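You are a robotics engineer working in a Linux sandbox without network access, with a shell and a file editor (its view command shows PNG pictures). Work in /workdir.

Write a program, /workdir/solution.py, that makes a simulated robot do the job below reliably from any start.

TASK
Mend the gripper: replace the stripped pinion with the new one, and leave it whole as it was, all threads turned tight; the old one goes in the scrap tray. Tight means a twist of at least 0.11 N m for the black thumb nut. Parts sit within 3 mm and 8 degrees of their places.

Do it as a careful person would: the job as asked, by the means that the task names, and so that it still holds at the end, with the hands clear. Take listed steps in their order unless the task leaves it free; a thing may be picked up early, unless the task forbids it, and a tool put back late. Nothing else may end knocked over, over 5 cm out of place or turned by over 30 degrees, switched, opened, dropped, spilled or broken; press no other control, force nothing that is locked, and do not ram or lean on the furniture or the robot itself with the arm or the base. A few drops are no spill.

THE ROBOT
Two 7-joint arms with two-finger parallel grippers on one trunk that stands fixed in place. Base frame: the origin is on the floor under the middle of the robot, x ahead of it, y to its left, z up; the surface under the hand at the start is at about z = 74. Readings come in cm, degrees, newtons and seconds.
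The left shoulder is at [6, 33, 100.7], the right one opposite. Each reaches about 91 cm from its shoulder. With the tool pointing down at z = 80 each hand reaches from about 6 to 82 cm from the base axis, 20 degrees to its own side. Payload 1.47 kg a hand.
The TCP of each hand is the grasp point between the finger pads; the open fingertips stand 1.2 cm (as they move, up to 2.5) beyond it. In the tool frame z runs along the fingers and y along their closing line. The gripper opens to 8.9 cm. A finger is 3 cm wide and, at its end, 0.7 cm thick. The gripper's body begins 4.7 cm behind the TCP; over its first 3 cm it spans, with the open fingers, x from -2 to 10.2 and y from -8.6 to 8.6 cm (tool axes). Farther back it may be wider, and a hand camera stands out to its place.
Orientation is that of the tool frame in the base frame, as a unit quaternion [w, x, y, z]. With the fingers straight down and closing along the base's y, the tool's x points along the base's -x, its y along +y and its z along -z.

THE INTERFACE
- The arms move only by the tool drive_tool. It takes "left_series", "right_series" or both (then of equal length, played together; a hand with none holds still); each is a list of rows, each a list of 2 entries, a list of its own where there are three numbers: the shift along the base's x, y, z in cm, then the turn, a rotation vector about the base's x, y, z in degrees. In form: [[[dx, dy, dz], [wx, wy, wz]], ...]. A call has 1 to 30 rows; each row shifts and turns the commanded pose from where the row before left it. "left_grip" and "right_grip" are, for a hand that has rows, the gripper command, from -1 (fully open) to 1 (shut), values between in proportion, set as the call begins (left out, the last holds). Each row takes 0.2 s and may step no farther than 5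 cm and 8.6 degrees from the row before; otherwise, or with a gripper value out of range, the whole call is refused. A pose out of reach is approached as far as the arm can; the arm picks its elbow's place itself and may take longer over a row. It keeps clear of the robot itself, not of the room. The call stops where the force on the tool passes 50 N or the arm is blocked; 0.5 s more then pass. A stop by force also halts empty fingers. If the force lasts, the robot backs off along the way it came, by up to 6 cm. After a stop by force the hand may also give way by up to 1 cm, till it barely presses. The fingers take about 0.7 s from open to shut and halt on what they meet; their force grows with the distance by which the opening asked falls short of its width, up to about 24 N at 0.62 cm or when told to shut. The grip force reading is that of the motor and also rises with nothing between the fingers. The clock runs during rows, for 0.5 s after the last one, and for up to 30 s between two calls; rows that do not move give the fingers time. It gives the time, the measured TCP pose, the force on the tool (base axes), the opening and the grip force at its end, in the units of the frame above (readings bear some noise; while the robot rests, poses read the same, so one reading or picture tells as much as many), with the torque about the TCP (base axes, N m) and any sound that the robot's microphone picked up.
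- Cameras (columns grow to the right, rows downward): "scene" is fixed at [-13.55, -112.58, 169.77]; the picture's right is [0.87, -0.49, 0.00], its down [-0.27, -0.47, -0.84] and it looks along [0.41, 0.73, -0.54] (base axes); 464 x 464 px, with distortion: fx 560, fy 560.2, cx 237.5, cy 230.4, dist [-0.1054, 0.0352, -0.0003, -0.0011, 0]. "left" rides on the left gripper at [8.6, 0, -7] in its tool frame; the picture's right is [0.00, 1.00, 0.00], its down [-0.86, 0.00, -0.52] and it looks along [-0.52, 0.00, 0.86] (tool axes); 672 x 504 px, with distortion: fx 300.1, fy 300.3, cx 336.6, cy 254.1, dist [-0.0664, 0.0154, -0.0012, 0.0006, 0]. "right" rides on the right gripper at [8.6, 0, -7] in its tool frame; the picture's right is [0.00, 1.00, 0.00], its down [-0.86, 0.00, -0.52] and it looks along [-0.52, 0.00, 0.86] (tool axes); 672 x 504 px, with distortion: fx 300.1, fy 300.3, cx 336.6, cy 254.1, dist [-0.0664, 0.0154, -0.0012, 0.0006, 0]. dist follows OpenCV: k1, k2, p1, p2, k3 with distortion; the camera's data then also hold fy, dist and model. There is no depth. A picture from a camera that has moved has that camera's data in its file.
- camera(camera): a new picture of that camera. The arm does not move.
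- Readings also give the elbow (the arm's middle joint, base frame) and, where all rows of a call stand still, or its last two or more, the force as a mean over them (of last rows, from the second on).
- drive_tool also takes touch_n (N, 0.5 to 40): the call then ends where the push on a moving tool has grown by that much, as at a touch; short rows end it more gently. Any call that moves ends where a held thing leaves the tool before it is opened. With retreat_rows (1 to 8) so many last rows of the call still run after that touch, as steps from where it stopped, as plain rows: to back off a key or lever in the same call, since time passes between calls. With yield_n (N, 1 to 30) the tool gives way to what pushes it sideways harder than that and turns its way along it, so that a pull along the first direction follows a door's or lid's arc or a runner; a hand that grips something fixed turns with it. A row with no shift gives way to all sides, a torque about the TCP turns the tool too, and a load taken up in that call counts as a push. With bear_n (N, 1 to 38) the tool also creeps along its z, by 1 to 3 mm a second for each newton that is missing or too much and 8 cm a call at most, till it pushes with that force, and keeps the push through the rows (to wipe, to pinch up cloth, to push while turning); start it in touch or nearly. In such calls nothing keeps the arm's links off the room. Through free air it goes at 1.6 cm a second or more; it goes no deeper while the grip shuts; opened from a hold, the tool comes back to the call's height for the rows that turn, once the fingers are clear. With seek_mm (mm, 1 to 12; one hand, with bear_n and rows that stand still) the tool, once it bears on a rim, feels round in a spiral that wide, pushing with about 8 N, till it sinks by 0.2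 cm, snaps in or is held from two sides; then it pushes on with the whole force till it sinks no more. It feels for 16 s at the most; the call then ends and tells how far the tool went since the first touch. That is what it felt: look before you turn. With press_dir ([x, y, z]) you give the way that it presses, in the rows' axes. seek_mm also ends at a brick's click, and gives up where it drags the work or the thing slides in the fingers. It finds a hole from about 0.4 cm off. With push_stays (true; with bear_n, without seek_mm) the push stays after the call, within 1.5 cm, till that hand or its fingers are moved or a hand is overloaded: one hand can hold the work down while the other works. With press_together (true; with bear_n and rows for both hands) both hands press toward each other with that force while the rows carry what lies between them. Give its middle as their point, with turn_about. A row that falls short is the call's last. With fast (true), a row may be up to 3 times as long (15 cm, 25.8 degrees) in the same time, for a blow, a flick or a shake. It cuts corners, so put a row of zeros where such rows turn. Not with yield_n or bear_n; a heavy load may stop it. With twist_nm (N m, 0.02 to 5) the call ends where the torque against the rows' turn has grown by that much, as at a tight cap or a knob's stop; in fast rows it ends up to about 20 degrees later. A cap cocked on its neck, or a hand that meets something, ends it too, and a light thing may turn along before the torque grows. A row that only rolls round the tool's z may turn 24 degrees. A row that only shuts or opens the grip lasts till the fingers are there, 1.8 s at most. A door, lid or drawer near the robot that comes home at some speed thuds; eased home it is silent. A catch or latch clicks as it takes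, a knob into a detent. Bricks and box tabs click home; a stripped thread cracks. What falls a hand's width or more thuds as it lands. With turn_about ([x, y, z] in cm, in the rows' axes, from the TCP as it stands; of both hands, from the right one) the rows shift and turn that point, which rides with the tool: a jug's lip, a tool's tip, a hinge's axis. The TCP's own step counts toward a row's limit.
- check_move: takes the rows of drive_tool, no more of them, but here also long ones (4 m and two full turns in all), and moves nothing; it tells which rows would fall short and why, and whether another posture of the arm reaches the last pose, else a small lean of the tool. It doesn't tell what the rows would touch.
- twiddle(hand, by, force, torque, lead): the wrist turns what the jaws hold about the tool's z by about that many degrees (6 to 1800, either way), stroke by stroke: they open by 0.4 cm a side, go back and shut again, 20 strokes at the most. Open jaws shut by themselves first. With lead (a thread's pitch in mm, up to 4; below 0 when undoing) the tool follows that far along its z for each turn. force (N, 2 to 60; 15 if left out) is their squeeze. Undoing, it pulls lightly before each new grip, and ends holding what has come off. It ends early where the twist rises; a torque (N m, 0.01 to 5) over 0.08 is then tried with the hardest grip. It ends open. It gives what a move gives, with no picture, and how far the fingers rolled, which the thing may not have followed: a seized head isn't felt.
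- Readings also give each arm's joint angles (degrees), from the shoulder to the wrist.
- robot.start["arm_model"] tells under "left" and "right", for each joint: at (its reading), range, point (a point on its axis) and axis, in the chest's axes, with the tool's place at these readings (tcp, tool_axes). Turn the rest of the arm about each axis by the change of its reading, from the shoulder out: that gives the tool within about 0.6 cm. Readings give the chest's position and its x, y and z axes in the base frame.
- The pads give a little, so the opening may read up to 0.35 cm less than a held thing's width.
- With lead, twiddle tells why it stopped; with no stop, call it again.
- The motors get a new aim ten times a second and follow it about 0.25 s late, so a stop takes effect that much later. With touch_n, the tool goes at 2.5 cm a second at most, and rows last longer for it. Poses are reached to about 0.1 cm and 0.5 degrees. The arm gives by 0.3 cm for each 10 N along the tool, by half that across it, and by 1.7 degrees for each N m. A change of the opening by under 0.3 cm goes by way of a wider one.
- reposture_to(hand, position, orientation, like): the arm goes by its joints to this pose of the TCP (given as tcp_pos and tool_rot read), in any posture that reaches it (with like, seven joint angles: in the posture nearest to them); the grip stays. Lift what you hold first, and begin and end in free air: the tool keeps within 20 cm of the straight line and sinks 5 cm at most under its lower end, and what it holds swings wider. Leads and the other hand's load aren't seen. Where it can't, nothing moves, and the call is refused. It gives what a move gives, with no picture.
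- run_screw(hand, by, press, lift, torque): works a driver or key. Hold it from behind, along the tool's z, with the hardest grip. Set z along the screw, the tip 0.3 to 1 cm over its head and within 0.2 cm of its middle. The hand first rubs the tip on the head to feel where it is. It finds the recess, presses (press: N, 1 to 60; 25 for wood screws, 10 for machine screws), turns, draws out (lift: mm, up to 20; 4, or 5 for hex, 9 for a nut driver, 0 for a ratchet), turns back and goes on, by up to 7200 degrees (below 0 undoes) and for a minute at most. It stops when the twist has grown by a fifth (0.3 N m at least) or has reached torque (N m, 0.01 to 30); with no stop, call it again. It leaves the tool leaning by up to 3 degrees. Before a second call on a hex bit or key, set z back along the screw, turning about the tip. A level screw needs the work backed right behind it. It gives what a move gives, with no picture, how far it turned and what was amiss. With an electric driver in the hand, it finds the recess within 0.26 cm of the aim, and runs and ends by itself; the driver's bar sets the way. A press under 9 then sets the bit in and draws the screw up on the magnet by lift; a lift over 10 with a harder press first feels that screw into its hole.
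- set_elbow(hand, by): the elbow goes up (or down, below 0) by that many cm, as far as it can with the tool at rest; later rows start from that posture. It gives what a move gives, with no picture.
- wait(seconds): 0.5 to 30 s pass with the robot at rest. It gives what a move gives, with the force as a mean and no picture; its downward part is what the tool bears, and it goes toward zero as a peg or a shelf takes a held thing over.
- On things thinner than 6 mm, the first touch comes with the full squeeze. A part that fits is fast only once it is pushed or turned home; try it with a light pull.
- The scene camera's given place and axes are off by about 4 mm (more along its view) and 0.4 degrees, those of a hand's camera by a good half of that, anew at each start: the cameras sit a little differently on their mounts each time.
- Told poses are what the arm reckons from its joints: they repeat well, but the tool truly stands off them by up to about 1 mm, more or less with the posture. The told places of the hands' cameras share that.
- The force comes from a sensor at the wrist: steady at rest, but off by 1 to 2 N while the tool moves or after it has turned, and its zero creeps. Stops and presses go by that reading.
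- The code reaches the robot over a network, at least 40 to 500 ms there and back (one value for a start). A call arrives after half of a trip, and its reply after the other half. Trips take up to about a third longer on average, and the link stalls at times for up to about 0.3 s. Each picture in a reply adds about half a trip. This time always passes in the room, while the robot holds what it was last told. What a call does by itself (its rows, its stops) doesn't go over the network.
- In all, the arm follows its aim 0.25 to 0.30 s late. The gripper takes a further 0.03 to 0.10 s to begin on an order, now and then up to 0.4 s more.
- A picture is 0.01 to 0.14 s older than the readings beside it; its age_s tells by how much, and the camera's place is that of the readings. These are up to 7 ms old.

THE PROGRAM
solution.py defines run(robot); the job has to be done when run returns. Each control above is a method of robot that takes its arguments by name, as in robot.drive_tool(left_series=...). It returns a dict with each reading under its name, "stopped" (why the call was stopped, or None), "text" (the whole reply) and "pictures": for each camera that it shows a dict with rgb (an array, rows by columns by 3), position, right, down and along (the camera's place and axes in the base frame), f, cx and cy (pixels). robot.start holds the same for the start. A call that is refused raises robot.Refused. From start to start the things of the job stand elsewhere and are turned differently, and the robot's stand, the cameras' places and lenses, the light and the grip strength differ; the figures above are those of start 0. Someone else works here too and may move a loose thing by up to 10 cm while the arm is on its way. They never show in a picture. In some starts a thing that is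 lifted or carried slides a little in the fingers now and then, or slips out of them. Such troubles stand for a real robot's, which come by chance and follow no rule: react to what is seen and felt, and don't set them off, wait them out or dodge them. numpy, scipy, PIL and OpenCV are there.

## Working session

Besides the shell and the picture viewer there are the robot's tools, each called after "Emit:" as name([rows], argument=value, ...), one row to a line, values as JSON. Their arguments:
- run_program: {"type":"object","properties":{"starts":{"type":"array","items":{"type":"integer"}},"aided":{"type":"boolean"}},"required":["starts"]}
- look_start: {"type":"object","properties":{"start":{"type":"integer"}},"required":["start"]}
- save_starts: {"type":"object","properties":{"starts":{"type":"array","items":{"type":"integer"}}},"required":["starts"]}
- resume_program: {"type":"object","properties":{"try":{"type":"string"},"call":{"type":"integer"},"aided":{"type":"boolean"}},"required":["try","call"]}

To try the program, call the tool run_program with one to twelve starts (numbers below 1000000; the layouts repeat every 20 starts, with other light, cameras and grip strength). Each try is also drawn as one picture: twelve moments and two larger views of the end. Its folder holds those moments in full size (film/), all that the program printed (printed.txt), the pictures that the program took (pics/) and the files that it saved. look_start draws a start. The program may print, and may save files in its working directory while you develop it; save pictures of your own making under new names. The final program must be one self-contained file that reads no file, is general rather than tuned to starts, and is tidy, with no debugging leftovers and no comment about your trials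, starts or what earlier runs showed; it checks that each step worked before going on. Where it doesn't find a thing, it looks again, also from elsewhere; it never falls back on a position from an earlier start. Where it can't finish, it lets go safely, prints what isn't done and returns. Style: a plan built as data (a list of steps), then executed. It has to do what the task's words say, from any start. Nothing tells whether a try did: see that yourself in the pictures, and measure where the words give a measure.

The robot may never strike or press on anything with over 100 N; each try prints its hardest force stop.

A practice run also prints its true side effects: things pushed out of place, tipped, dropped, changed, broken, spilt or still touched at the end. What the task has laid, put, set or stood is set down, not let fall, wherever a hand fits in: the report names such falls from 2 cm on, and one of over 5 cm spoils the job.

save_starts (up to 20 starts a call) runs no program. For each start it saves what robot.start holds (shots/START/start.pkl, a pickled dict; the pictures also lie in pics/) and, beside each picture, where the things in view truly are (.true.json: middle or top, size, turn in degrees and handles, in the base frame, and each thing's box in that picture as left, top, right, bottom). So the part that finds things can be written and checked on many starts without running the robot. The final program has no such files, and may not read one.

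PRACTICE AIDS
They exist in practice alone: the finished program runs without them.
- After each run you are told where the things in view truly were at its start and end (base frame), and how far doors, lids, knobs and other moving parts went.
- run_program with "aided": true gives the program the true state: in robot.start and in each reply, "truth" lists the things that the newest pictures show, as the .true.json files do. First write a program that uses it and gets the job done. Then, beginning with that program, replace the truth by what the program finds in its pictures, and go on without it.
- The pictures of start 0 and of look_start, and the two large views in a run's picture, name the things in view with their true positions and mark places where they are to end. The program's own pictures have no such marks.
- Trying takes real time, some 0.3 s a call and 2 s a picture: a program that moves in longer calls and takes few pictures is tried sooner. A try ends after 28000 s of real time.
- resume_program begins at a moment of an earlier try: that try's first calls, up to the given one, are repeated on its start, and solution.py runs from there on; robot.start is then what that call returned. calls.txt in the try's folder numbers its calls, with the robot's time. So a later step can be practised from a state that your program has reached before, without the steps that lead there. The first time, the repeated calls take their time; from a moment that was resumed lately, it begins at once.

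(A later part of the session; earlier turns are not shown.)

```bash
        tooth = 360 / TEETH
        yaw = tooth * round((arm.side * OUTWARD + yaw_of(DOWN @ pinion.local)) / tooth)
        mesh = np.degrees(np.mean([rack.offset[1] for rack in self.racks.values()]) / PITCH_RADIUS)
        self.insert(arm, lambda view: pinion.seat @ pose(yaw=yaw + mesh), entry=1.2, home=0.35, swing=6)
        arm.roll(-mesh)
        self.release(arm, self.body)
        self.rise_and_confirm(arm, pinion)
        self.check_seated(pinion)

    def check_seated(self, part):
        if abs(part.offset[2]) > 0.2:
            part.lost = True
            raise Trouble(f"the {part.name} is not down on its seat")

    def fit_cover(self):
        cover = self.cover
        if self.mounted(cover):
            return
        arm = self.alone(1 if cover.at[1] > self.body.at[1] else -1)
        self.pick_up(arm, cover, ACROSS)
        yaw = 180 * round((ACROSS + yaw_of(DOWN @ cover.local)) / 180)
        self.insert(arm, lambda view: cover.seat @ pose(yaw=yaw), entry=1.5, home=0.4, swing=0.6)
        self.release(arm, self.body)
        self.rise_and_confirm(arm, cover)
        self.check_seated(cover)

    def fit_nut(self, side):
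        nut, arm = self.nuts[side], self.steadied(side)
        low, high = self.nut_stroke(arm, Thing("seat", None, nut.seat, self.body))
        if not self.mounted(nut):
            self.pick_up(arm, nut)
            yaw = OUTWARD + yaw_of(DOWN @ nut.local)
            self.insert(arm, lambda view: nut.seat @ pose(yaw=yaw), entry=0.7, home=THREAD_LENGTH + 0.1, swing=0)
            self.release(arm, self.body)
        rise = self.reach_nut(arm, nut, high)
        twists, snug, idle = [], False, arm.twist
        while len(twists) < 3 or (np.median(twists[-3:]) < TIGHTEN_TO and len(twists) < 25):
            if rise < -0.3:
                raise Trouble(f"the {nut.name} does not take its thread")
            if arm.aim[3] < low + 6:
                arm.roll(high - arm.aim[3], gap=2.4, to=self.nut_grip(nut, max(rise, 0) + 0.1))
            start = arm.aim[3]
            fresh = dict(gap=0, to=arm.aim[:3] - 0.1 * UP) if arm.gap > 2 else {}
            if snug:
                arm.roll(-6, pace=3, **fresh)
                twists.append(arm.twist - idle)
                snug = max(twists[-2:]) > 0.04
                twists = twists if snug else []
            else:
                snug = not arm.roll(low - start, pace=23.5 if rise > 0.08 else 9, twist_nm=0.07, **fresh)
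            rise -= THREAD_PITCH * (start - arm.aim[3]) / 360
            if abs(arm.gap - nut.width) > 0.3:
                nut.lost = True
                raise Trouble(f"the {nut.name} is not between the fingers")
        arm.grip(nut.opening)
        nut.local = nut.seat.copy()
        self.rise_and_confirm(arm, nut)
        twist = np.median(sorted(twists)[-3:])
        if twist < TIGHT + 0.02 or nut.offset[2] > 0.2:
            self.undo_nut(side)
            raise Trouble(f"the {nut.name} does not tighten down on the cover")
        print(f"The {nut.name} is tightened to {twist:.2f} N m.")

    def fit_finger(self, side):
        finger, rack = self.fingers[side], self.racks[side]
        if self.mounted(finger):
            return
        arm = self.steadied(side)
        self.pick_up(arm, finger)

        def over_post(view):
            if view:
                self.confirm(view, rack)
            top = carry(inverse(rack.seat) @ rack.local, UP * POST_HEIGHT)
            return finger.seat @ pose(top * [1, 1, 0])

        self.insert(arm, over_post, entry=1.1, home=0.8, swing=1)
        if "snap" not in arm.heard:
            arm.shift(UP * -(self.height_over_seat(finger) + 0.8), pace=0.1, touch=15)
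        if "snap" not in arm.heard:
            if arm.shift(UP * 0.6, pace=0.06, touch=3):
                raise Trouble(f"the {finger.name} does not hold on its post")
            arm.shift(UP * -1.2, pace=0.1, touch=15)
        self.release(arm, self.body)
        self.rise_and_confirm(arm, finger)
        self.check_seated(finger)

    def inspect(self):
        views = self.look_round(self.alone(1), self.body.at, 15.7)
        parts = [self.cover, self.new_pinion, *self.nuts.values(), *self.fingers.values()]
        self.confirm(views[-1], self.body)
        refine(views, {self.body: ON_MAT, **{part: part.play for part in parts}}, [self.body, *parts])
        for part in parts:
            if length(part.offset) > 0.3 or tilt_of(part.local) > 8:
                raise Trouble(f"the {part.name} is off its place")

    def stand_clear(self):
        for arm in sorted(self.arms.values(), key=lambda arm: arm is self.steadier):
            self.withdraw(arm)


LEFT, RIGHT = 1, -1
ATTEMPTS = 5
PLAN = [
    ("find the gripper", Mender.find_gripper),
    ("calibrate the right camera", Mender.calibrate, RIGHT),
    ("calibrate the left camera", Mender.calibrate, LEFT),
    ("find the tray and the new pinion", Mender.find_lost),
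    ("pull off the left finger", Mender.pull_finger, LEFT),
    ("pull off the right finger", Mender.pull_finger, RIGHT),
    ("undo the right nut", Mender.undo_nut, RIGHT),
    ("undo the left nut", Mender.undo_nut, LEFT),
    ("lift off the cover", Mender.lift_cover),
    ("put the stripped pinion in the scrap tray", Mender.scrap_pinion),
    ("centre the racks", Mender.centre_racks, 0.1),
    ("fit the new pinion", Mender.fit_pinion),
    ("fit the cover", Mender.fit_cover),
    ("fit and tighten the left nut", Mender.fit_nut, LEFT),
    ("fit and tighten the right nut", Mender.fit_nut, RIGHT),
    ("check the racks", Mender.centre_racks, 0.15),
    ("press on the right finger", Mender.fit_finger, RIGHT),
    ("press on the left finger", Mender.fit_finger, LEFT),
    ("inspect the gripper", Mender.inspect),
    ("take the hands away", Mender.stand_clear),
]


def attempt(mender, name, action, *arguments):
    """Carry out one step, setting things right and beginning it again if it goes wrong."""
    for count in range(ATTEMPTS):
        try:
            if count:
                mender.recover()
            action(mender, *arguments)
            return True
        except Trouble as trouble:
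            print(f"While trying to {name}: {trouble}")
    return False


def run(robot):
    mender = Mender(robot)
    for number, step in enumerate(PLAN):
        if not attempt(mender, *step):
            print("Not done: " + "; ".join(name for name, *_ in PLAN[number:]) + ".")
            for wind_up in (mender.free_hands, mender.stand_clear):
                try:
                    wind_up()
                except Trouble as trouble:
                    print(f"While letting go: {trouble}")
            return
    print("The gripper is mended and the stripped pinion is in the scrap tray.")
E
cat > src/z_debug.py <<'E'


# ======================= DEVELOPMENT HOOKS =======================
import pickle, base64, time, traceback, os, zlib
np.set_printoptions(precision=2, suppress=True, linewidth=200)
_S = dict(calls=0, clock=0, truth={}, mender=None, pic=0, troubles=0, view=None)
_print = print
def P(*a):
    with open('log.txt', 'a') as f: _print(*a, file=f)
def print(*a):
    _print(*a); P('PRINT', *a)
    if str(a[0]).startswith('While trying'):
        _S['troubles'] += 1
        _dump(f'state_t{_S["calls"]}')
        if _S['troubles'] > OPT.get('max_troubles', 6): raise SystemError('too many troubles')
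def _six(T): return np.r_[T[:3, 3], Rotation.from_matrix(T[:3, :3]).as_euler('ZYX', degrees=True)]
class _Robot:
    def __init__(s, r): s.r = r; s.start = r.start; s.Refused = r.Refused; s.note(r.start)
    def note(s, o):
        _S['clock'] = o.get('clock', _S['clock'])
        if o.get('truth'): _S['truth'] = [t for t in o['truth'] if 'centre' in t]
    def camera(s, **k):
        o = s.r.camera(**k); _S['calls'] += 1; s.note(o); p = o['pictures'][k['camera']]
        P(f"#{_S['calls']} camera {k['camera']}")
        m = _S['mender']
        pickle.dump(dict(pic={**{a: b for a, b in p.items() if a != 'rgb'}, 'jpg': cv2.imencode('.png', np.asarray(p['rgb'])[..., ::-1])[1].tobytes()}, hand=k['camera'], state=_state(m), truth=o.get('truth')), open(f"v{_S['calls']:04d}.pkl", 'wb'))
        return o
    def drive_tool(s, **k):
        h = 'left' if 'left_series' in k else 'right'; rows = np.array(k[h + '_series']).reshape(-1, 6)
        try: o = s.r.drive_tool(**k)
        except s.Refused as e: _S['calls'] += 1; P('REFUSED', e, rows); raise
        _S['calls'] += 1; s.note(o); q = o[h + '_tool_rot']
        e = (Rotation.from_quat([*q[1:], q[0]]) * Rotation.from_quat([0, 1, 0, 0])).as_euler('ZYX', degrees=True)
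        ex = ' | '.join(l for l in o['text'].split('\n') if not l.startswith(('left_', 'right_', 'chest', 'clock', 'left joints', 'right joints', 'stops so')))
        P(f"#{_S['calls']} {o['clock']} {h[0]} n{len(rows)} d{rows.sum(0).round(2).tolist()}", {a: round(b, 2) for a, b in k.items() if 'series' not in a}, '->', o[h + '_tcp_pos'], e.round(1).tolist(), 'F', o[h + '_force'], 'Tz', o[h + '_torque'][2], 'g', o[h + '_finger_gap'], o[h + '_grip_force'], 'j7', o[h + '_joint angles'][6], ex.replace('the force on the tool changed by as much as was asked', 'TOUCH')[:170].split('; the commanded')[0])
        return o
    def __getattr__(s, n):
        def f(**k):
            o = getattr(s.r, n)(**k); _S['calls'] += 1; s.note(o); P(f"#{_S['calls']}", n, str(k)[:200], o['text'][-300:].replace('\n', ' | ')); return o
        return f
def _state(m):
    return dict(parts={p.name: (p.local, p.parent and p.parent.name, p.lost, {a: b for a, b in vars(p).items() if a in ('slid', 'mark')}) for p in m.parts},
                arms={s: dict(aim=a.aim, mount=a.mount.local, camera=a.camera, shoulder=a.shoulder, load=a.load and a.load.name, tool=a.tool.local, gap=a.gap) for s, a in m.arms.items()},
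                leaflet=m.leaflet.local, mat_z=m.mat_z, mat_points=m.mat_points, bare=np.packbits(m.bare), near_mat=np.packbits(m.near_mat), steadier=m.steadier and m.steadier.side, step=_S.get('step'), calls=_S['calls'])
def _restore(m, st):
    by = {t.name: t for t in [*m.parts, *[a.tool for a in m.arms.values()]]}
    for n, (l, par, lost, ex) in st['parts'].items(): by[n].local, by[n].parent, by[n].lost = l.copy(), by.get(par), lost; vars(by[n]).update(ex)
    for s, d in st['arms'].items():
        a = m.arms[s]; a.aim, a.mount.local, a.camera, a.load, a.tool.local, a.gap = d['aim'], d['mount'], d['camera'], by.get(d['load']), d['tool'], d['gap']
    m.leaflet.local, m.mat_z, m.mat_points, m.steadier = st['leaflet'], st['mat_z'], st['mat_points'], m.arms.get(st['steadier'])
    m.bare, m.near_mat = (np.unpackbits(st[k])[:m.bare.size].reshape(m.bare.shape) > 0 for k in ('bare', 'near_mat'))
def _dump(n): pickle.dump(_state(_S['mender']), open(n + '.pkl', 'wb'))
_N = dict(body='gripper body', tray='scrap tray', rack='rack', finger='gripper finger', nut='nut', cover='cover')
def _err(part):
    c = [t for t in _S['truth'] if _N.get(part.kind, part.name) in t['name']]
    if not c: return ''
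    k = part.shape.corners; mid = (k.min(0) + k.max(0)) / 2
    if part.kind == 'rack': mid[0] = -.2
    mid = carry(part.pose, mid); t = min(c, key=lambda t: length(mid - t['centre']))
    return f"err {mid - t['centre']} true yaw {t['yaw']} tilt {t['tilt']}"
_bf = best_fit
def best_fit(*a, **k):
    r = _bf(*a, **k); _S.setdefault('sup', []).append(round(float(r[1]), 2)); return r
def _wrap(name, after):
    f = getattr(Mender, name)
    def g(self, *a, **k):
        _S['sup'] = []; t = time.process_time(); r = f(self, *a, **k); P('   ', name, *after(self, r, *a), 'sup', _S['sup'][-8:], f'{time.process_time() - t:.1f}s'); return r
    setattr(Mender, name, g)
_wrap('sight', lambda m, r, v, p: (p.name, r, _six(inverse(p.seat) @ p.local if m.mounted(p) else p.pose), _err(p)))
_wrap('identify', lambda m, r, v, p: (p.name, r, _six(p.pose), _err(p)))
_wrap('sight_load', lambda m, r, v, a: (a.load.name, _six(DOWN @ a.load.local), 'now', round(v.support(a.load), 2), _err(a.load)))
_wrap('hold', lambda m, r, a, p: (p.name, _six(DOWN @ p.local), _err(p)))
_wrap('calibrate', lambda m, r, s: (_six(m.arms[s].mount.local), m.mat_z, _six(m.body.pose), _err(m.body)))
_wrap('inspect', lambda m, r: ([(p.name, p.offset) for p in m.parts if m.mounted(p)],))
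_attempt = attempt
def attempt(mender, name, *a):
    _S['step'] = [s[0] for s in _PLAN].index(name)
    if _S['step'] >= OPT.get('stop', 99): raise SystemError('planned stop')
    P(f"=== STEP {_S['step']} {name} call {_S['calls']} t {_S['clock']}"); _dump(f"state_{_S['step']}")
    return _attempt(mender, name, *a)
_PLAN, _run, _init = list(PLAN), run, Mender.__init__
def _init2(self, robot):
    _S['mender'] = self
    if STATE:
        st = pickle.loads(zlib.decompress(base64.b64decode(STATE)))
        pic = dict(rgb=np.zeros((20, 20, 3)), right=[1, 0, 0], down=[0, 1, 0], along=[0, 0, 1], position=[0, 0, 0], f=1, cx=1, cy=1)
        robot.start = {**robot.r.wait(seconds=0.5), 'arm_model': {h: {'point': [[6, 33 * s, 0]]} for h, s in (('left', 1), ('right', -1))}, 'pictures': dict(left=pic, right=pic)}
        _init(self, robot); _restore(self, st); _S['calls'] = st['calls'] + 1; del PLAN[:st['step']]; _S['step'] = st['step']
        if OPT.get('pre'): exec(OPT['pre'], globals(), dict(m=self))
    else: _init(self, robot)
Mender.__init__ = _init2
def run(robot):
    try: _run(_Robot(robot))
    except Exception: P(traceback.format_exc()); _print(traceback.format_exc()[-600:])
    P('END', _S['clock']); [P('  T', t['name'], t['centre'], t['yaw'], t['tilt']) for t in _S['truth']]
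E
cat > build.py <<'E'
"""build.py [final] [state=path.pkl] [stop=N] [max_troubles=N] [pre=code] [extra=file]"""
import sys,glob,base64,zlib
src=''.join(open(f).read() for f in sorted(glob.glob('src/[a-y]_*.py')))
if 'final' not in sys.argv:
    o=dict(a.split('=',1) for a in sys.argv[1:]);o={k:int(v) if v.isdigit() else v for k,v in o.items()}
    st=base64.b64encode(zlib.compress(open(o.pop('state'),'rb').read())) if 'state' in o else None
    src+=f'\n\nOPT={o!r}\nSTATE={st!r}\n'+open('src/z_debug.py').read()+(open(o['extra']).read() if 'extra' in o else '')
compile(src,'solution.py','exec');open('solution.py','w').write(src);print(len(src.splitlines()),'lines')
E
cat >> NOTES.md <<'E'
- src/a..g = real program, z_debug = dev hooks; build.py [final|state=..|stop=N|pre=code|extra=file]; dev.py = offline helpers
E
python3 build.py stop=6 max_troubles=1; cat > t4.py <<'E'
from dev import *
from t3 import truth
class R: pass
for s in range(20):
    r=R();r.start=pickle.load(open(f'shots/{s}/start.pkl','rb'));m=Mender(r);t=time.time()
    try: m.find_gripper()
    except Trouble as e: print(e)
    print(s,six(m.body.pose)-[*truth(s)['teal gripper body']['centre'][:2],74.8,0,0,0],round(time.time()-t,1),m.arms[1].aim[3:],m.arms[-1].aim[3:])
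E
python3 t4.py
```

```text
1490 lines
0 [ 0.23  0.11 -0.18  0.62 -0.19  0.39] 2.3 [ 0.11  0.   -0.  ] [0. 0. 0.]
the gripper does not show in the first pictures
1 [-48.   -3.  -74.8   0.    0.    0. ] 2.2 [ 0.34  0.12 -0.23] [0.   0.11 0.  ]
the gripper does not show in the first pictures
2 [-43.   -3.  -74.8   0.    0.    0. ] 2.3 [0. 0. 0.] [ 0.11  0.   -0.  ]
the gripper does not show in the first pictures
3 [-48.   -3.  -74.8   0.    0.    0. ] 2.3 [ 0.11  0.   -0.  ] [0. 0. 0.]
4 [-0.16  0.08  0.41  0.1  -0.21  0.2 ] 2.3 [0. 0. 0.] [0. 0. 0.]
5 [-0.04 -0.1   0.2   0.45 -0.37  0.22] 2.4 [ 0.11  0.   -0.  ] [0. 0. 0.]
6 [-0.06  0.1   0.08 -0.37 -0.15 -0.03] 2.4 [360.     0.    -0.11] [ 0.   -0.11  0.  ]
the gripper does not show in the first pictures
7 [-58.   -3.  -74.8   0.    0.    0. ] 1.7 [0. 0. 0.] [-0.   -0.11  0.11]
the gripper does not show in the first pictures
8 [-48.   -8.  -74.8   0.    0.    0. ] 2.3 [0. 0. 0.] [ 0.11  0.   -0.  ]
the gripper does not show in the first pictures
9 [-43.  -13.  -74.8   0.    0.    0. ] 2.4 [360.    -0.11   0.  ] [0.   0.   0.11]
the gripper does not show in the first pictures
10 [-53.    2.  -74.8   0.    0.    0. ] 2.2 [0.   0.11 0.11] [0. 0. 0.]
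11 [-0.12  0.09  0.05  0.25 -0.13 -0.04] 2.2 [-0.23 -0.23  0.  ] [0. 0. 0.]
the gripper does not show in the first pictures
12 [-48.   -3.  -74.8   0.    0.    0. ] 2.5 [ 0.11 -0.11  0.11] [0.   0.11 0.  ]
13 [ 0.11 -0.15 -0.08  0.44 -0.01  0.12] 2.4 [ 0.11  0.   -0.  ] [-0.11  0.    0.  ]
14 [-0.02  0.13 -0.14  0.09 -0.09  0.46] 2.4 [360.   0.   0.] [0. 0. 0.]
the gripper does not show in the first pictures
15 [-43.    2.  -74.8   0.    0.    0. ] 2.5 [ 0.11  0.   -0.  ] [-0.11 -0.11  0.  ]
the gripper does not show in the first pictures
16 [-58.   -3.  -74.8   0.    0.    0. ] 2.3 [0. 0. 0.] [0. 0. 0.]
the gripper does not show in the first pictures
17 [-43.    7.  -74.8   0.    0.    0. ] 2.2 [ 0.11  0.   -0.  ] [ 0.11  0.   -0.  ]
the gripper does not show in the first pictures
18 [-58.   -3.  -74.8   0.    0.    0. ] 2.2 [0. 0. 0.] [ 0.   -0.11 -0.11]
the gripper does not show in the first pictures
19 [-43.   -8.  -74.8   0.    0.    0. ] 2.5 [ 0.23 -0.34  0.23] [-0.11  0.    0.  ]
```

```bash
cd /workdir && ls && wc -l src/*
```

```text
build.py
cam.py
dev.py
geomfit.py
geomfit_shapes.py
last.sh
lib0.py
mont.py
mounts.pkl
o0.txt
pics
runs
shots
solution.py
src
start0
t1.py
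t2.py
t3.py
t4.py
v
  144 src/a_geom.py
  106 src/b_parts.py
  260 src/c_vision.py
  120 src/d_arm.py
  179 src/e_bench.py
  261 src/f_hands.py
  321 src/g_job.py
   95 src/z_debug.py
 1486 total
```

```bash
cd /workdir && cat src/a_geom.py src/b_parts.py
```

```text
"""Mend the rack-and-pinion gripper on the mat: strip it down, change its pinion, build it up again.

Every part is measured by fitting the edges of its shape to the hand cameras' pictures just before
it is handled. The last millimetre of each fit is found by feel. PLAN, at the end, lists the steps.
"""
import copy

import cv2
import numpy as np
from scipy.spatial import cKDTree
from scipy.spatial.transform import Rotation

# ---------------------------------------------------------------- poses (4 x 4, cm, degrees)

UP = np.array([0.0, 0.0, 1.0])
ZERO = np.zeros(3)


def pose(at=ZERO, yaw=0.0, pitch=0.0, roll=0.0):
    T = np.eye(4)
    T[:3, :3] = Rotation.from_euler("ZYX", [yaw, pitch, roll], degrees=True).as_matrix()
    T[:3, 3] = at
    return T


def inverse(T):
    return np.linalg.inv(T)


def carry(T, points):
    return np.asarray(points, float) @ T[:3, :3].T + T[:3, 3]


def nudge(step):
    """The pose of a small shift (cm) and turn (rotation vector, degrees)."""
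    T = np.eye(4)
    T[:3, :3] = Rotation.from_rotvec(step[3:], degrees=True).as_matrix()
    T[:3, 3] = step[:3]
    return T


def turn_between(A, B):
    """The rotation vector, in base axes, that turns pose A into pose B."""
    return Rotation.from_matrix(B[:3, :3] @ A[:3, :3].T).as_rotvec(degrees=True)


def yaw_of(T):
    return float(np.degrees(np.arctan2(T[1, 0], T[0, 0])))


def tilt_of(T):
    return float(np.degrees(np.arccos(np.clip(T[2, 2], -1, 1))))


def level(T):
    return pose(T[:3, 3], yaw_of(T))


def raised(T, height):
    return pose(UP * height) @ T


def wrap(angle, period=360.0):
    return (angle + period / 2) % period - period / 2


def length(v):
    return np.linalg.norm(v, axis=-1)


# ---------------------------------------------------------------- shapes of the parts


def box(x0, x1, y0, y1):
    return np.array([[x0, y0], [x1, y0], [x1, y1], [x0, y1]], float)


def circle(radius, x=0.0, y=0.0, corners=24):
    a = np.arange(corners) * 2 * np.pi / corners
    return np.c_[x + radius * np.cos(a), y + radius * np.sin(a)]


def rounded(half_x, half_y, radius):
    a = np.radians(np.add.outer([0, 90, 180, 270], [0, 22.5, 45, 67.5, 90])).ravel()
    signs = np.repeat([[1, 1], [-1, 1], [-1, -1], [1, -1]], 5, axis=0)
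    return signs * [half_x - radius, half_y - radius] + radius * np.c_[np.cos(a), np.sin(a)]


class Shape:
    """Convex solids that hide what lies behind them, and sample points on the edges that show."""

    def __init__(self, spacing=0.25):
        self.spacing = spacing
        self.solids = []
        self.corners = np.zeros((0, 3))
        self.samples = np.zeros((0, 13))  # point, tangent, both face normals, is a crease

    def edge(self, a, b, normal1=UP, normal2=UP, crease=True):
        a, b = np.array(a, float), np.array(b, float)
        count = max(1, int(length(b - a) / self.spacing + 0.37))
        points = a + np.outer((np.arange(count) + 0.5) / count, b - a)
        rest = np.r_[(b - a) / length(b - a), normal1, normal2, crease]
        self.samples = np.vstack([self.samples, np.c_[points, np.tile(rest, (count, 1))]])

    def outline(self, polygon, z, normal=UP):
        for a, b in zip(polygon, np.roll(polygon, -1, axis=0)):
            self.edge([*a, z], [*b, z], normal, normal)

    def prism(self, polygon, low, high, axes=(0, 1, 2), edges="top side bottom", solid=True):
        """A counter-clockwise convex polygon in two of the axes, drawn out along the third."""
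        frame = np.eye(3)[list(axes)]
        along = np.roll(polygon, -1, axis=0) - polygon
        normals = np.c_[along[:, 1], -along[:, 0], 0 * along[:, 0]] / length(along)[:, None] @ frame
        bottom, top = (np.c_[polygon, np.full(len(polygon), z)] @ frame for z in (low, high))
        for i, normal in enumerate(normals):
            j = (i + 1) % len(polygon)
            if "top" in edges:
                self.edge(top[i], top[j], normal, frame[2])
            if "bottom" in edges:
                self.edge(bottom[i], bottom[j], normal, -frame[2])
            if "side" in edges:
                self.edge(bottom[i], top[i], normal, normals[i - 1], normal @ normals[i - 1] < 0.8)
        self.corners = np.vstack([self.corners, bottom, top])
        if solid:
            self.solids.append((np.vstack([normals, frame[2], -frame[2]]),
                                np.r_[np.sum(normals * bottom, axis=1), high, -low]))

    def hides(self, eye, points):
        """Which of the points have one of the solids between them and the eye (own frame)."""
        hidden = np.zeros(len(points), bool)
        for normals, offsets in self.solids:
            start = points @ normals.T - offsets + 0.01
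            rate = (eye - points) @ normals.T
            cross = -start / np.where(np.abs(rate) < 1e-9, 1e-9, rate)
            enter = np.where(rate < -1e-9, cross, 0).max(axis=1)
            leave = np.where(rate >= -1e-9, cross, 1).min(axis=1)
            hidden |= enter < leave
        return hidden

    def distance(self, points):
        """About how near the nearest of the points comes to the solids (own frame)."""
        return min((points @ normals.T - offsets).max(axis=1).min() for normals, offsets in self.solids)


# The body's frame: origin on the mat under its middle, y along the racks. Each part has its origin
# at its foot. The gripper looks the same when turned by half a turn; "side" is +1 or -1 along y.
FLOOR, DECK, COVER_TOP = 4.2, 5.1, 5.4
STUD, POST = (-2.3, 4.8), (2.1, 3.4)
POST_HEIGHT = 2.35
TEETH, PITCH_RADIUS = 14, 1.4
THREAD_PITCH, THREAD_LENGTH = 0.08, 0.46


def body_shape():
    shape = Shape(0.3)
    shape.prism(rounded(3.6, 4.75, 0.6), 0, 0.4, edges="")
    shape.prism(box(-2, 2, -3.3, 3.3), 0.4, 3.8, edges="")
    shape.prism(rounded(3.5, 6, 0.58), 3.77, FLOOR, edges="")
    shape.prism(rounded(3.5, 6, 0.58), 3.77, DECK, solid=False)
    shape.prism(circle(0.28, corners=12), FLOOR, 5.25, edges="side")
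    pocket = np.array([[2.65, -4], [2.65, 5.235], [-1.4, 5.235], [-1.4, 4]])
    shape.outline(np.vstack([pocket, -pocket]), DECK)
    for side in (1, -1):
        for wall in (box(2.65, 3.5, -5.4, 5.4), box(-2.9, 2.9, 5.235, 6), box(-2.9, -1.4, 4, 5.6)):
            shape.prism(side * wall, 4.1, DECK, edges="")
        shape.prism(side * circle(0.22, *STUD, corners=12), DECK, 6.05, edges="side")
        shape.outline(side * box(-1.11, 1.11, 1.95, 3.75), 4.6)
    return shape


def cover_shape():
    shape = Shape()
    shape.prism(rounded(2.9, 6, 0.52), 0, 0.3)
    shape.outline(circle(0.795), 0.3)
    for side in (1, -1):
        shape.prism(side * box(-1.49, 1.49, 1.31, 1.99), 0.3, 1.46)
        shape.outline(side * box(1.7, 2.5, 2.04, 4.75), 0.3)
        shape.outline(side * circle(0.245, *STUD, corners=12), 0.3)
    return shape


def nut_shape():
    shape = Shape(0.2)
    shape.prism(circle(0.775), 0, 1.19)
    shape.outline(circle(0.33, corners=16), 1.19)
    return shape


def pinion_shape():
    shape = Shape(0.2)
    shape.prism(circle(0.754), 0.88, 2.39)
    shape.outline(circle(0.307, corners=16), 2.39)
    shape.outline(circle(0.307, corners=16), 0, -UP)
    shape.prism(circle(1.5), 0, 0.7, edges="")
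    return shape


def rack_shape():
    shape = Shape(0.2)
    shape.prism(box(-0.337, 0.337, -0.5, 0.5), 0.816, POST_HEIGHT)
    shape.prism(box(-0.437, 0.473, -5.2, 1), 0, 0.816, edges="top")
    return shape


def finger_shape():
    shape = Shape()
    shape.prism(box(-0.87, 2.85, -0.9, 0.9), 0, 1.35)
    blade = np.array([[-0.58, 1.35], [0.88, 1.35], [-0.07, 6.61], [-0.5, 6.81], [-0.58, 6.81]])
    shape.prism(blade, -0.894, 0.894, axes=(1, 2, 0))
    shape.prism(box(-0.87, 0.87, -0.86, -0.58), 3.65, 6.66)
    return shape


def tray_shape():
    shape = Shape(0.5)
    shape.prism(rounded(4, 5.5, 1.1), 0, 2.2, solid=False)
    shape.prism(rounded(4, 5.5, 1.1), 0, 0.4, edges="")
    return shape


def leaflet_shape():
    """The room kept free for the leaflet, which leans back behind the mat."""
    shape = Shape(2.0)
    for z in range(0, 28, 2):
        shape.edge([0.35 * z, -35, z], [0.35 * z, 35, z])
    return shape


FULL_GAP = 8.9


def tip_length(gap):
    """How far the robot's fingertips stand beyond the TCP: they swing on links."""
    return float(np.sqrt(5.5 ** 2 - ((gap - 1.78) / 2) ** 2) - 3.0)


def hand_shape(gap, whole=True):
    """The robot's hand in the tool frame; if not whole, only what its own camera sees of it."""
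    shape, y, tip = Shape(1.0), gap / 2, tip_length(gap)
    pad = np.array([[y, tip], [y, -4.7], [y + 1.6, -4.7], [y + 0.7, tip]])
    link = np.array([[y + 0.9, tip - 3.7], [0, -6.5], [y + 5.2, -6.5], [y + 5.2, tip - 6.4], [y + 2.1, tip - 3.7]])
    for outline, half_width in ((pad, 1.5), (link, 1.3)):
        for polygon in (outline, outline[::-1] * [-1, 1]):
            shape.prism(polygon, -half_width, half_width, axes=(1, 2, 0))
    shape.prism(box(-2.5, 10.4 if whole else 2.5, -5.5, 5.5), -7.7, -4.7)
    if whole:
        shape.prism(box(-6, 11, -5.5, 5.5), -22, -7.7)
    return shape
```

```bash
cd /workdir && cat src/c_vision.py
```

```text
# ---------------------------------------------------------------- finding shapes in pictures

COLOURS = {  # lowest and highest hue, saturation and value, with the mat as the neutral grey of value 1
    "mat": ((-120, 0.0, 0.5), (240, 0.14, 1.4)),
    "teal": ((145, 0.22, 0.15), (200, 1, 9)),
    "orange": ((13, 0.45, 0.3), (33, 1, 9)),
    "red": ((-15, 0.35, 0.3), (12, 1, 9)),
    "brass": ((34, 0.48, 0.2), (75, 1, 9)),
    "beige": ((25, 0.12, 0.4), (65, 0.45, 9)),
    "black": ((-120, 0.0, 0.0), (240, 0.4, 0.52)),
}
CELL = 0.3
CELLS = np.stack(np.meshgrid(np.arange(15, 85, CELL), np.arange(-55, 60, CELL), 0.0), axis=-1)[:, :, 0]


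class Thing:
    """A shape and its pose, which is relative to the parent if it has one."""

    def __init__(self, name, shape, local=None, parent=None):
        self.name, self.shape, self.local, self.parent = name, shape, local, parent

    @property
    def pose(self):
        return self.local if self.parent is None else self.parent.pose @ self.local

    @property
    def at(self):
        return self.pose[:3, 3].copy()

    @property
    def points(self):
        return carry(self.pose, np.vstack([self.shape.corners, self.shape.samples[:, :3]]))

    def put(self, T, parent=None):
        self.parent = parent
        self.local = T.copy() if parent is None else inverse(parent.pose) @ T


class View:
    """A picture. `mount.local` corrects the camera's told pose; `blockers` stand in the way."""

    def __init__(self, picture, mount=None, blockers=()):
        self.mount = mount or Thing("mount", None, np.eye(4))
        self.blockers = list(blockers)
        self.told = np.eye(4)
        axes = np.array([picture["right"], picture["down"], picture["along"]], float).T
        self.told[:3, :3] = Rotation.from_matrix(axes).as_matrix()
        self.told[:3, 3] = picture["position"]
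        self.focal = np.array([picture["f"], picture.get("fy", picture["f"])], float)
        self.centre = np.array([picture["cx"], picture["cy"]], float)
        self.dist = np.array(picture.get("dist", np.zeros(5)), float)
        self.rgb = cv2.GaussianBlur(np.asarray(picture["rgb"], np.float32), (0, 0), 0.6)
        self.slopes = [cv2.Sobel(self.rgb, -1, dx, 1 - dx, scale=1 / 8) for dx in (1, 0)]
        brightness = cv2.blur(self.rgb.mean(axis=2), (5, 5))
        grain = np.median(length(self.slopes[0][::4, ::4]))
        self.faint = (1.2 * grain + 0.3 + 0.015 * brightness).astype(np.float32)

    @property
    def pose(self):
        return self.told @ self.mount.local

    def blurred(self, sigma):
        """The same view with edges that are felt from farther off."""
        other = copy.copy(self)
        other.slopes = [cv2.GaussianBlur(slope, (0, 0), sigma) * np.hypot(1, 0.7 * sigma) for slope in self.slopes]
        return other

    def coloured(self, colour, mat_points):
        """1 where the picture has this colour; "outline" stands for any clear edge."""
        if colour == "outline":
            sharp = np.hypot(length(self.slopes[0]), length(self.slopes[1])) > 1.3 * self.faint
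            return cv2.dilate(sharp.astype(np.float32), np.ones((5, 5)))
        pixels = self.project(mat_points[self.sees(mat_points)])
        neutral = self.sample(self.rgb, pixels[None]) if len(pixels) > 30 else self.rgb[::4, ::4]
        hsv = cv2.cvtColor(self.rgb / (np.median(neutral, axis=(0, 1)) + 1), cv2.COLOR_RGB2HSV)
        hsv[..., 0] = wrap(hsv[..., 0] - 60) + 60
        low, high = COLOURS[colour]
        mask = np.all((hsv >= low) & (hsv <= high), axis=2).astype(np.float32)
        return cv2.erode(mask, np.ones((7, 7))) if colour == "mat" else cv2.dilate(mask, np.ones((3, 3)))

    def project(self, points):
        q = carry(inverse(self.pose), points)
        x, y = (np.clip(q[..., i] / np.maximum(q[..., 2], 0.1), -3, 3) for i in (0, 1))
        k1, k2, p1, p2, k3 = self.dist
        r2 = x * x + y * y
        gain = 1 + r2 * (k1 + r2 * (k2 + r2 * k3))
        bent = np.stack([x * gain + 2 * p1 * x * y + p2 * (r2 + 2 * x * x),
                         y * gain + p1 * (r2 + 2 * y * y) + 2 * p2 * x * y], axis=-1)
        return bent * self.focal + self.centre

    def inside(self, pixels):
        return np.all((pixels > 4) & (pixels < np.array(self.rgb.shape[1::-1]) - 5), axis=-1)

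    @staticmethod
    def sample(image, pixels):
        return cv2.remap(np.asarray(image, np.float32), pixels.astype(np.float32), None, cv2.INTER_LINEAR,
                         borderMode=cv2.BORDER_REPLICATE)

    def contrast(self, pixels, normals):
        """The strength of edges with these normals, in units of the faintest one that counts."""
        gx, gy = (self.sample(slope, pixels) for slope in self.slopes)
        nx, ny = normals[..., :1], normals[..., 1:]
        across, along = length(gx * nx + gy * ny), length(gy * nx - gx * ny)
        return np.maximum(across - along, 0) / self.sample(self.faint, pixels)

    def sees(self, points, things=()):
        seen = self.inside(self.project(points))
        for thing in [*things, *self.blockers]:
            back = inverse(thing.pose)
            seen[seen] = ~thing.shape.hides(carry(back, self.pose[:3, 3]), carry(back, points[seen]))
        return seen

    def edges(self, thing, scene=()):
        """The thing's edge points that show, with their pixels and their normals in the picture."""
        T, s = thing.pose, thing.shape.samples
        sight = carry(inverse(T), self.pose[:3, 3]) - s[:, :3]
        front1, front2 = (np.sum(sight * s[:, i:i + 3], axis=1) > 0 for i in (6, 9))
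        s = s[(front1 != front2) | (front1 & (s[:, 12] > 0))]
        s = s[self.sees(carry(T, s[:, :3]), {thing, *scene})]
        points = carry(T, s[:, :3])
        pixels = self.project(points)
        tangents = self.project(carry(T, s[:, :3] + 0.01 * s[:, 3:6])) - pixels
        return points, pixels, tangents[:, ::-1] * [1, -1] / (length(tangents)[:, None] + 1e-9)

    def match(self, pixels, normals, reach):
        """How far along each normal the likeliest edge lies (pixels), and how sure it is."""
        steps = np.arange(-reach - 0.5, reach + 0.75, 0.5)
        lines = pixels[:, None] + steps[:, None] * normals[:, None]
        sideways = (normals[:, ::-1] * [1, -1])[:, None]
        g = np.mean([self.contrast(lines + k * sideways, normals[:, None]) for k in (-1, 0, 1)], axis=0)
        g = cv2.GaussianBlur(g, (5, 1), 0.8, borderType=cv2.BORDER_REPLICATE)
        before, here, after = g[:, :-2], g[:, 1:-1], g[:, 2:]
        merit = np.where((here > before) & (here >= after) & (here > 0.6), np.sqrt(here), 0)
        best = np.argmax(merit * np.exp(-(steps[1:-1] / reach) ** 2), axis=1)
        b, h, a, m = (v[np.arange(len(best)), best] for v in (before, here, after, merit))
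        offset = steps[1:-1][best] + np.clip(0.25 * (a - b) / (2 * h - a - b + 1e-6), -0.25, 0.25)
        return offset, (m > 0) * h ** 2 / (h ** 2 + 2)

    def support(self, thing, scene=()):
        """The share of the thing's edges that the picture bears out."""
        _, pixels, normals = self.edges(thing, scene)
        if len(pixels) < 8:
            return 0.0
        offset, sure = self.match(pixels, normals, 1.5)
        return float(np.mean(np.minimum(2 * sure, 1) * np.exp(-(offset / 1.2) ** 4)))

    def sweep(self, thing, poses, shifts, scene=()):
        """Each of the poses with the shift that suits it best, the likeliest first."""
        trial, scored = copy.copy(thing), []
        scene = [other for other in scene if other is not thing]
        for T in poses:
            trial.put(T)
            points, _, normals = self.edges(trial, scene)
            if len(points) < 8:
                continue
            thin = slice(None, None, 1 + len(points) // 160)
            pixels = self.project(points[thin] + shifts[:, None])
            g = self.contrast(pixels, normals[thin]) * self.inside(pixels)
            scores = np.sum(g / (g + 2), axis=1) / (g.shape[1] + 5)
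            scored.append((scores.max(), pose(shifts[scores.argmax()]) @ T))
        return [T for _, T in sorted(scored, key=lambda entry: -entry[0])]


def grid(reach, step, axes=((1, 0, 0), (0, 1, 0))):
    ticks = np.arange(-round(reach / step), round(reach / step) + 1) * step
    return np.stack(np.meshgrid(*[ticks] * len(axes)), axis=-1).reshape(-1, len(axes)) @ np.array(axes, float)


def refine(views, free, shown, scene=(), reaches=(3, 2, 1.5, 1.5)):
    """Adjust poses till the edges of the things `shown` lie on those in the pictures.

    `free` maps each thing (or camera mount) that may move to its leeway: three shifts and
    three turns in its own frame."""
    column = {thing: 6 * i for i, thing in enumerate(free)}
    stiffness = 1 / np.maximum(np.concatenate(list(free.values())), 1e-4) ** 2
    moved = np.zeros(len(stiffness))
    for reach in reaches:
        rows, offsets, weights = [], [], []
        for view, thing in [(v, t) for v in views for t in shown]:
            points, pixels, normals = view.edges(thing, [*shown, *scene])
            if not len(points):
                continue
            pull = np.stack([np.sum((view.project(points + e) - pixels) * normals, axis=1) * 100
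                             for e in 0.01 * np.eye(3)], axis=1)
            J = np.zeros((len(points), len(moved)))
            for mover, frame, sign in ((thing, thing, 1), (thing.parent, thing.parent, 1), (view.mount, view, -1)):
                if mover in column:
                    own = sign * pull @ frame.pose[:3, :3]
                    twist = np.radians(np.cross(carry(inverse(frame.pose), points), own))
                    J[:, column[mover]:column[mover] + 6] = np.c_[own, twist]
            offset, sure = view.match(pixels, normals, reach)
            rows.append(J)
            offsets.append(offset)
            weights.append(sure)
        if not rows:
            return
        J, offset, sure = np.vstack(rows), np.concatenate(offsets), np.concatenate(weights)
        step = np.zeros(len(moved))
        for scale in reach * np.array([1, 0.6, 0.4, 0.3, 0.3]):
            w = sure / (1 + ((offset - J @ step) / scale) ** 2)
            step = np.linalg.solve((J.T * w) @ J + np.diag(stiffness), (J.T * w) @ offset - stiffness * moved)
        moved += step
        for thing, i in column.items():
            thing.local = thing.local @ nudge(step[i:i + 6])


def best_fit(views, thing, guesses, leeway, scene):
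    """The pose, refined from one of the guesses, that the views bear out best, and how well."""
    trial, best = copy.copy(thing), (thing.pose, 0.0)
    scene = [other for other in scene if other is not thing]
    for guess in guesses:
        trial.put(guess)
        refine(views, {trial: leeway}, [trial], scene, reaches=(4, 3, 2, 1.5, 1.5))
        support = np.mean([view.support(trial, scene) for view in views])
        if support > best[1]:
            best = (trial.pose, support)
    return best


def chart(views, colour, z, mat_points, scene=()):
    """For each cell of the bench at height z: how many views show this colour there, and how many see it."""
    points = (CELLS + UP * z).reshape(-1, 3)
    votes, seen = np.zeros((2, *CELLS.shape[:2]))
    for view in views:
        visible = view.sees(points, scene).reshape(seen.shape)
        votes += visible * view.sample(view.coloured(colour, mat_points), view.project(CELLS + UP * z))
        seen += visible
    return votes, seen


def patches(marked, bridge):
    """The patches of marked cells, joined over gaps up to `bridge`: middle, yaw, width, length, area."""
    size = 2 * int(bridge / CELL / 2) + 1
    joined = cv2.dilate(marked.astype(np.uint8), cv2.getStructuringElement(cv2.MORPH_ELLIPSE, (size, size)))
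    count, labels = cv2.connectedComponents(joined)
    found = []
    for label in range(1, count):
        cells = CELLS[(labels == label) & marked][:, :2]
        middle, (a, b), angle = cv2.minAreaRect(cells.astype(np.float32))
        yaw = wrap(angle + 90 * (a > b), 180)
        found.append((np.array([*middle, 0.0]), yaw, min(a, b) + CELL, max(a, b) + CELL, len(cells) * CELL ** 2))
    return found


def tooth_phase(view, pinion, scene):
    """The angle of a tooth from the pinion's y axis, and how clearly the ring of teeth shows."""
    a = np.radians(np.arange(0, 360, 1.5))
    spokes = np.c_[-np.sin(a), np.cos(a), 0 * a]
    rings = carry(pinion.pose, np.array([1.35, 1.45, 1.55, 2.1])[:, None, None] * spokes + 0.35 * UP)
    rgb = view.sample(view.rgb, view.project(rings))
    warmth = (rgb[..., 0] - rgb[..., 2]) / (rgb.sum(axis=2) + 30)
    glare = np.maximum(rgb.sum(axis=2) / np.median(rgb[-1].sum(axis=1)) - 1.1, 0)
    seen = view.sees(rings[2], [other for other in scene if other is not pinion])
    signal = (warmth + 0.2 * glare)[:3].mean(axis=0)
    period = round(len(a) / TEETH)
    signal -= np.convolve(np.tile(signal, 3), np.ones(period) / period, "same")[len(a):-len(a)]
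    wave = np.sum(seen * signal * np.exp(1j * TEETH * a))
    return np.degrees(np.angle(wave)) / TEETH, abs(wave) / (np.sum(seen * np.abs(signal)) + 1e-6)
```

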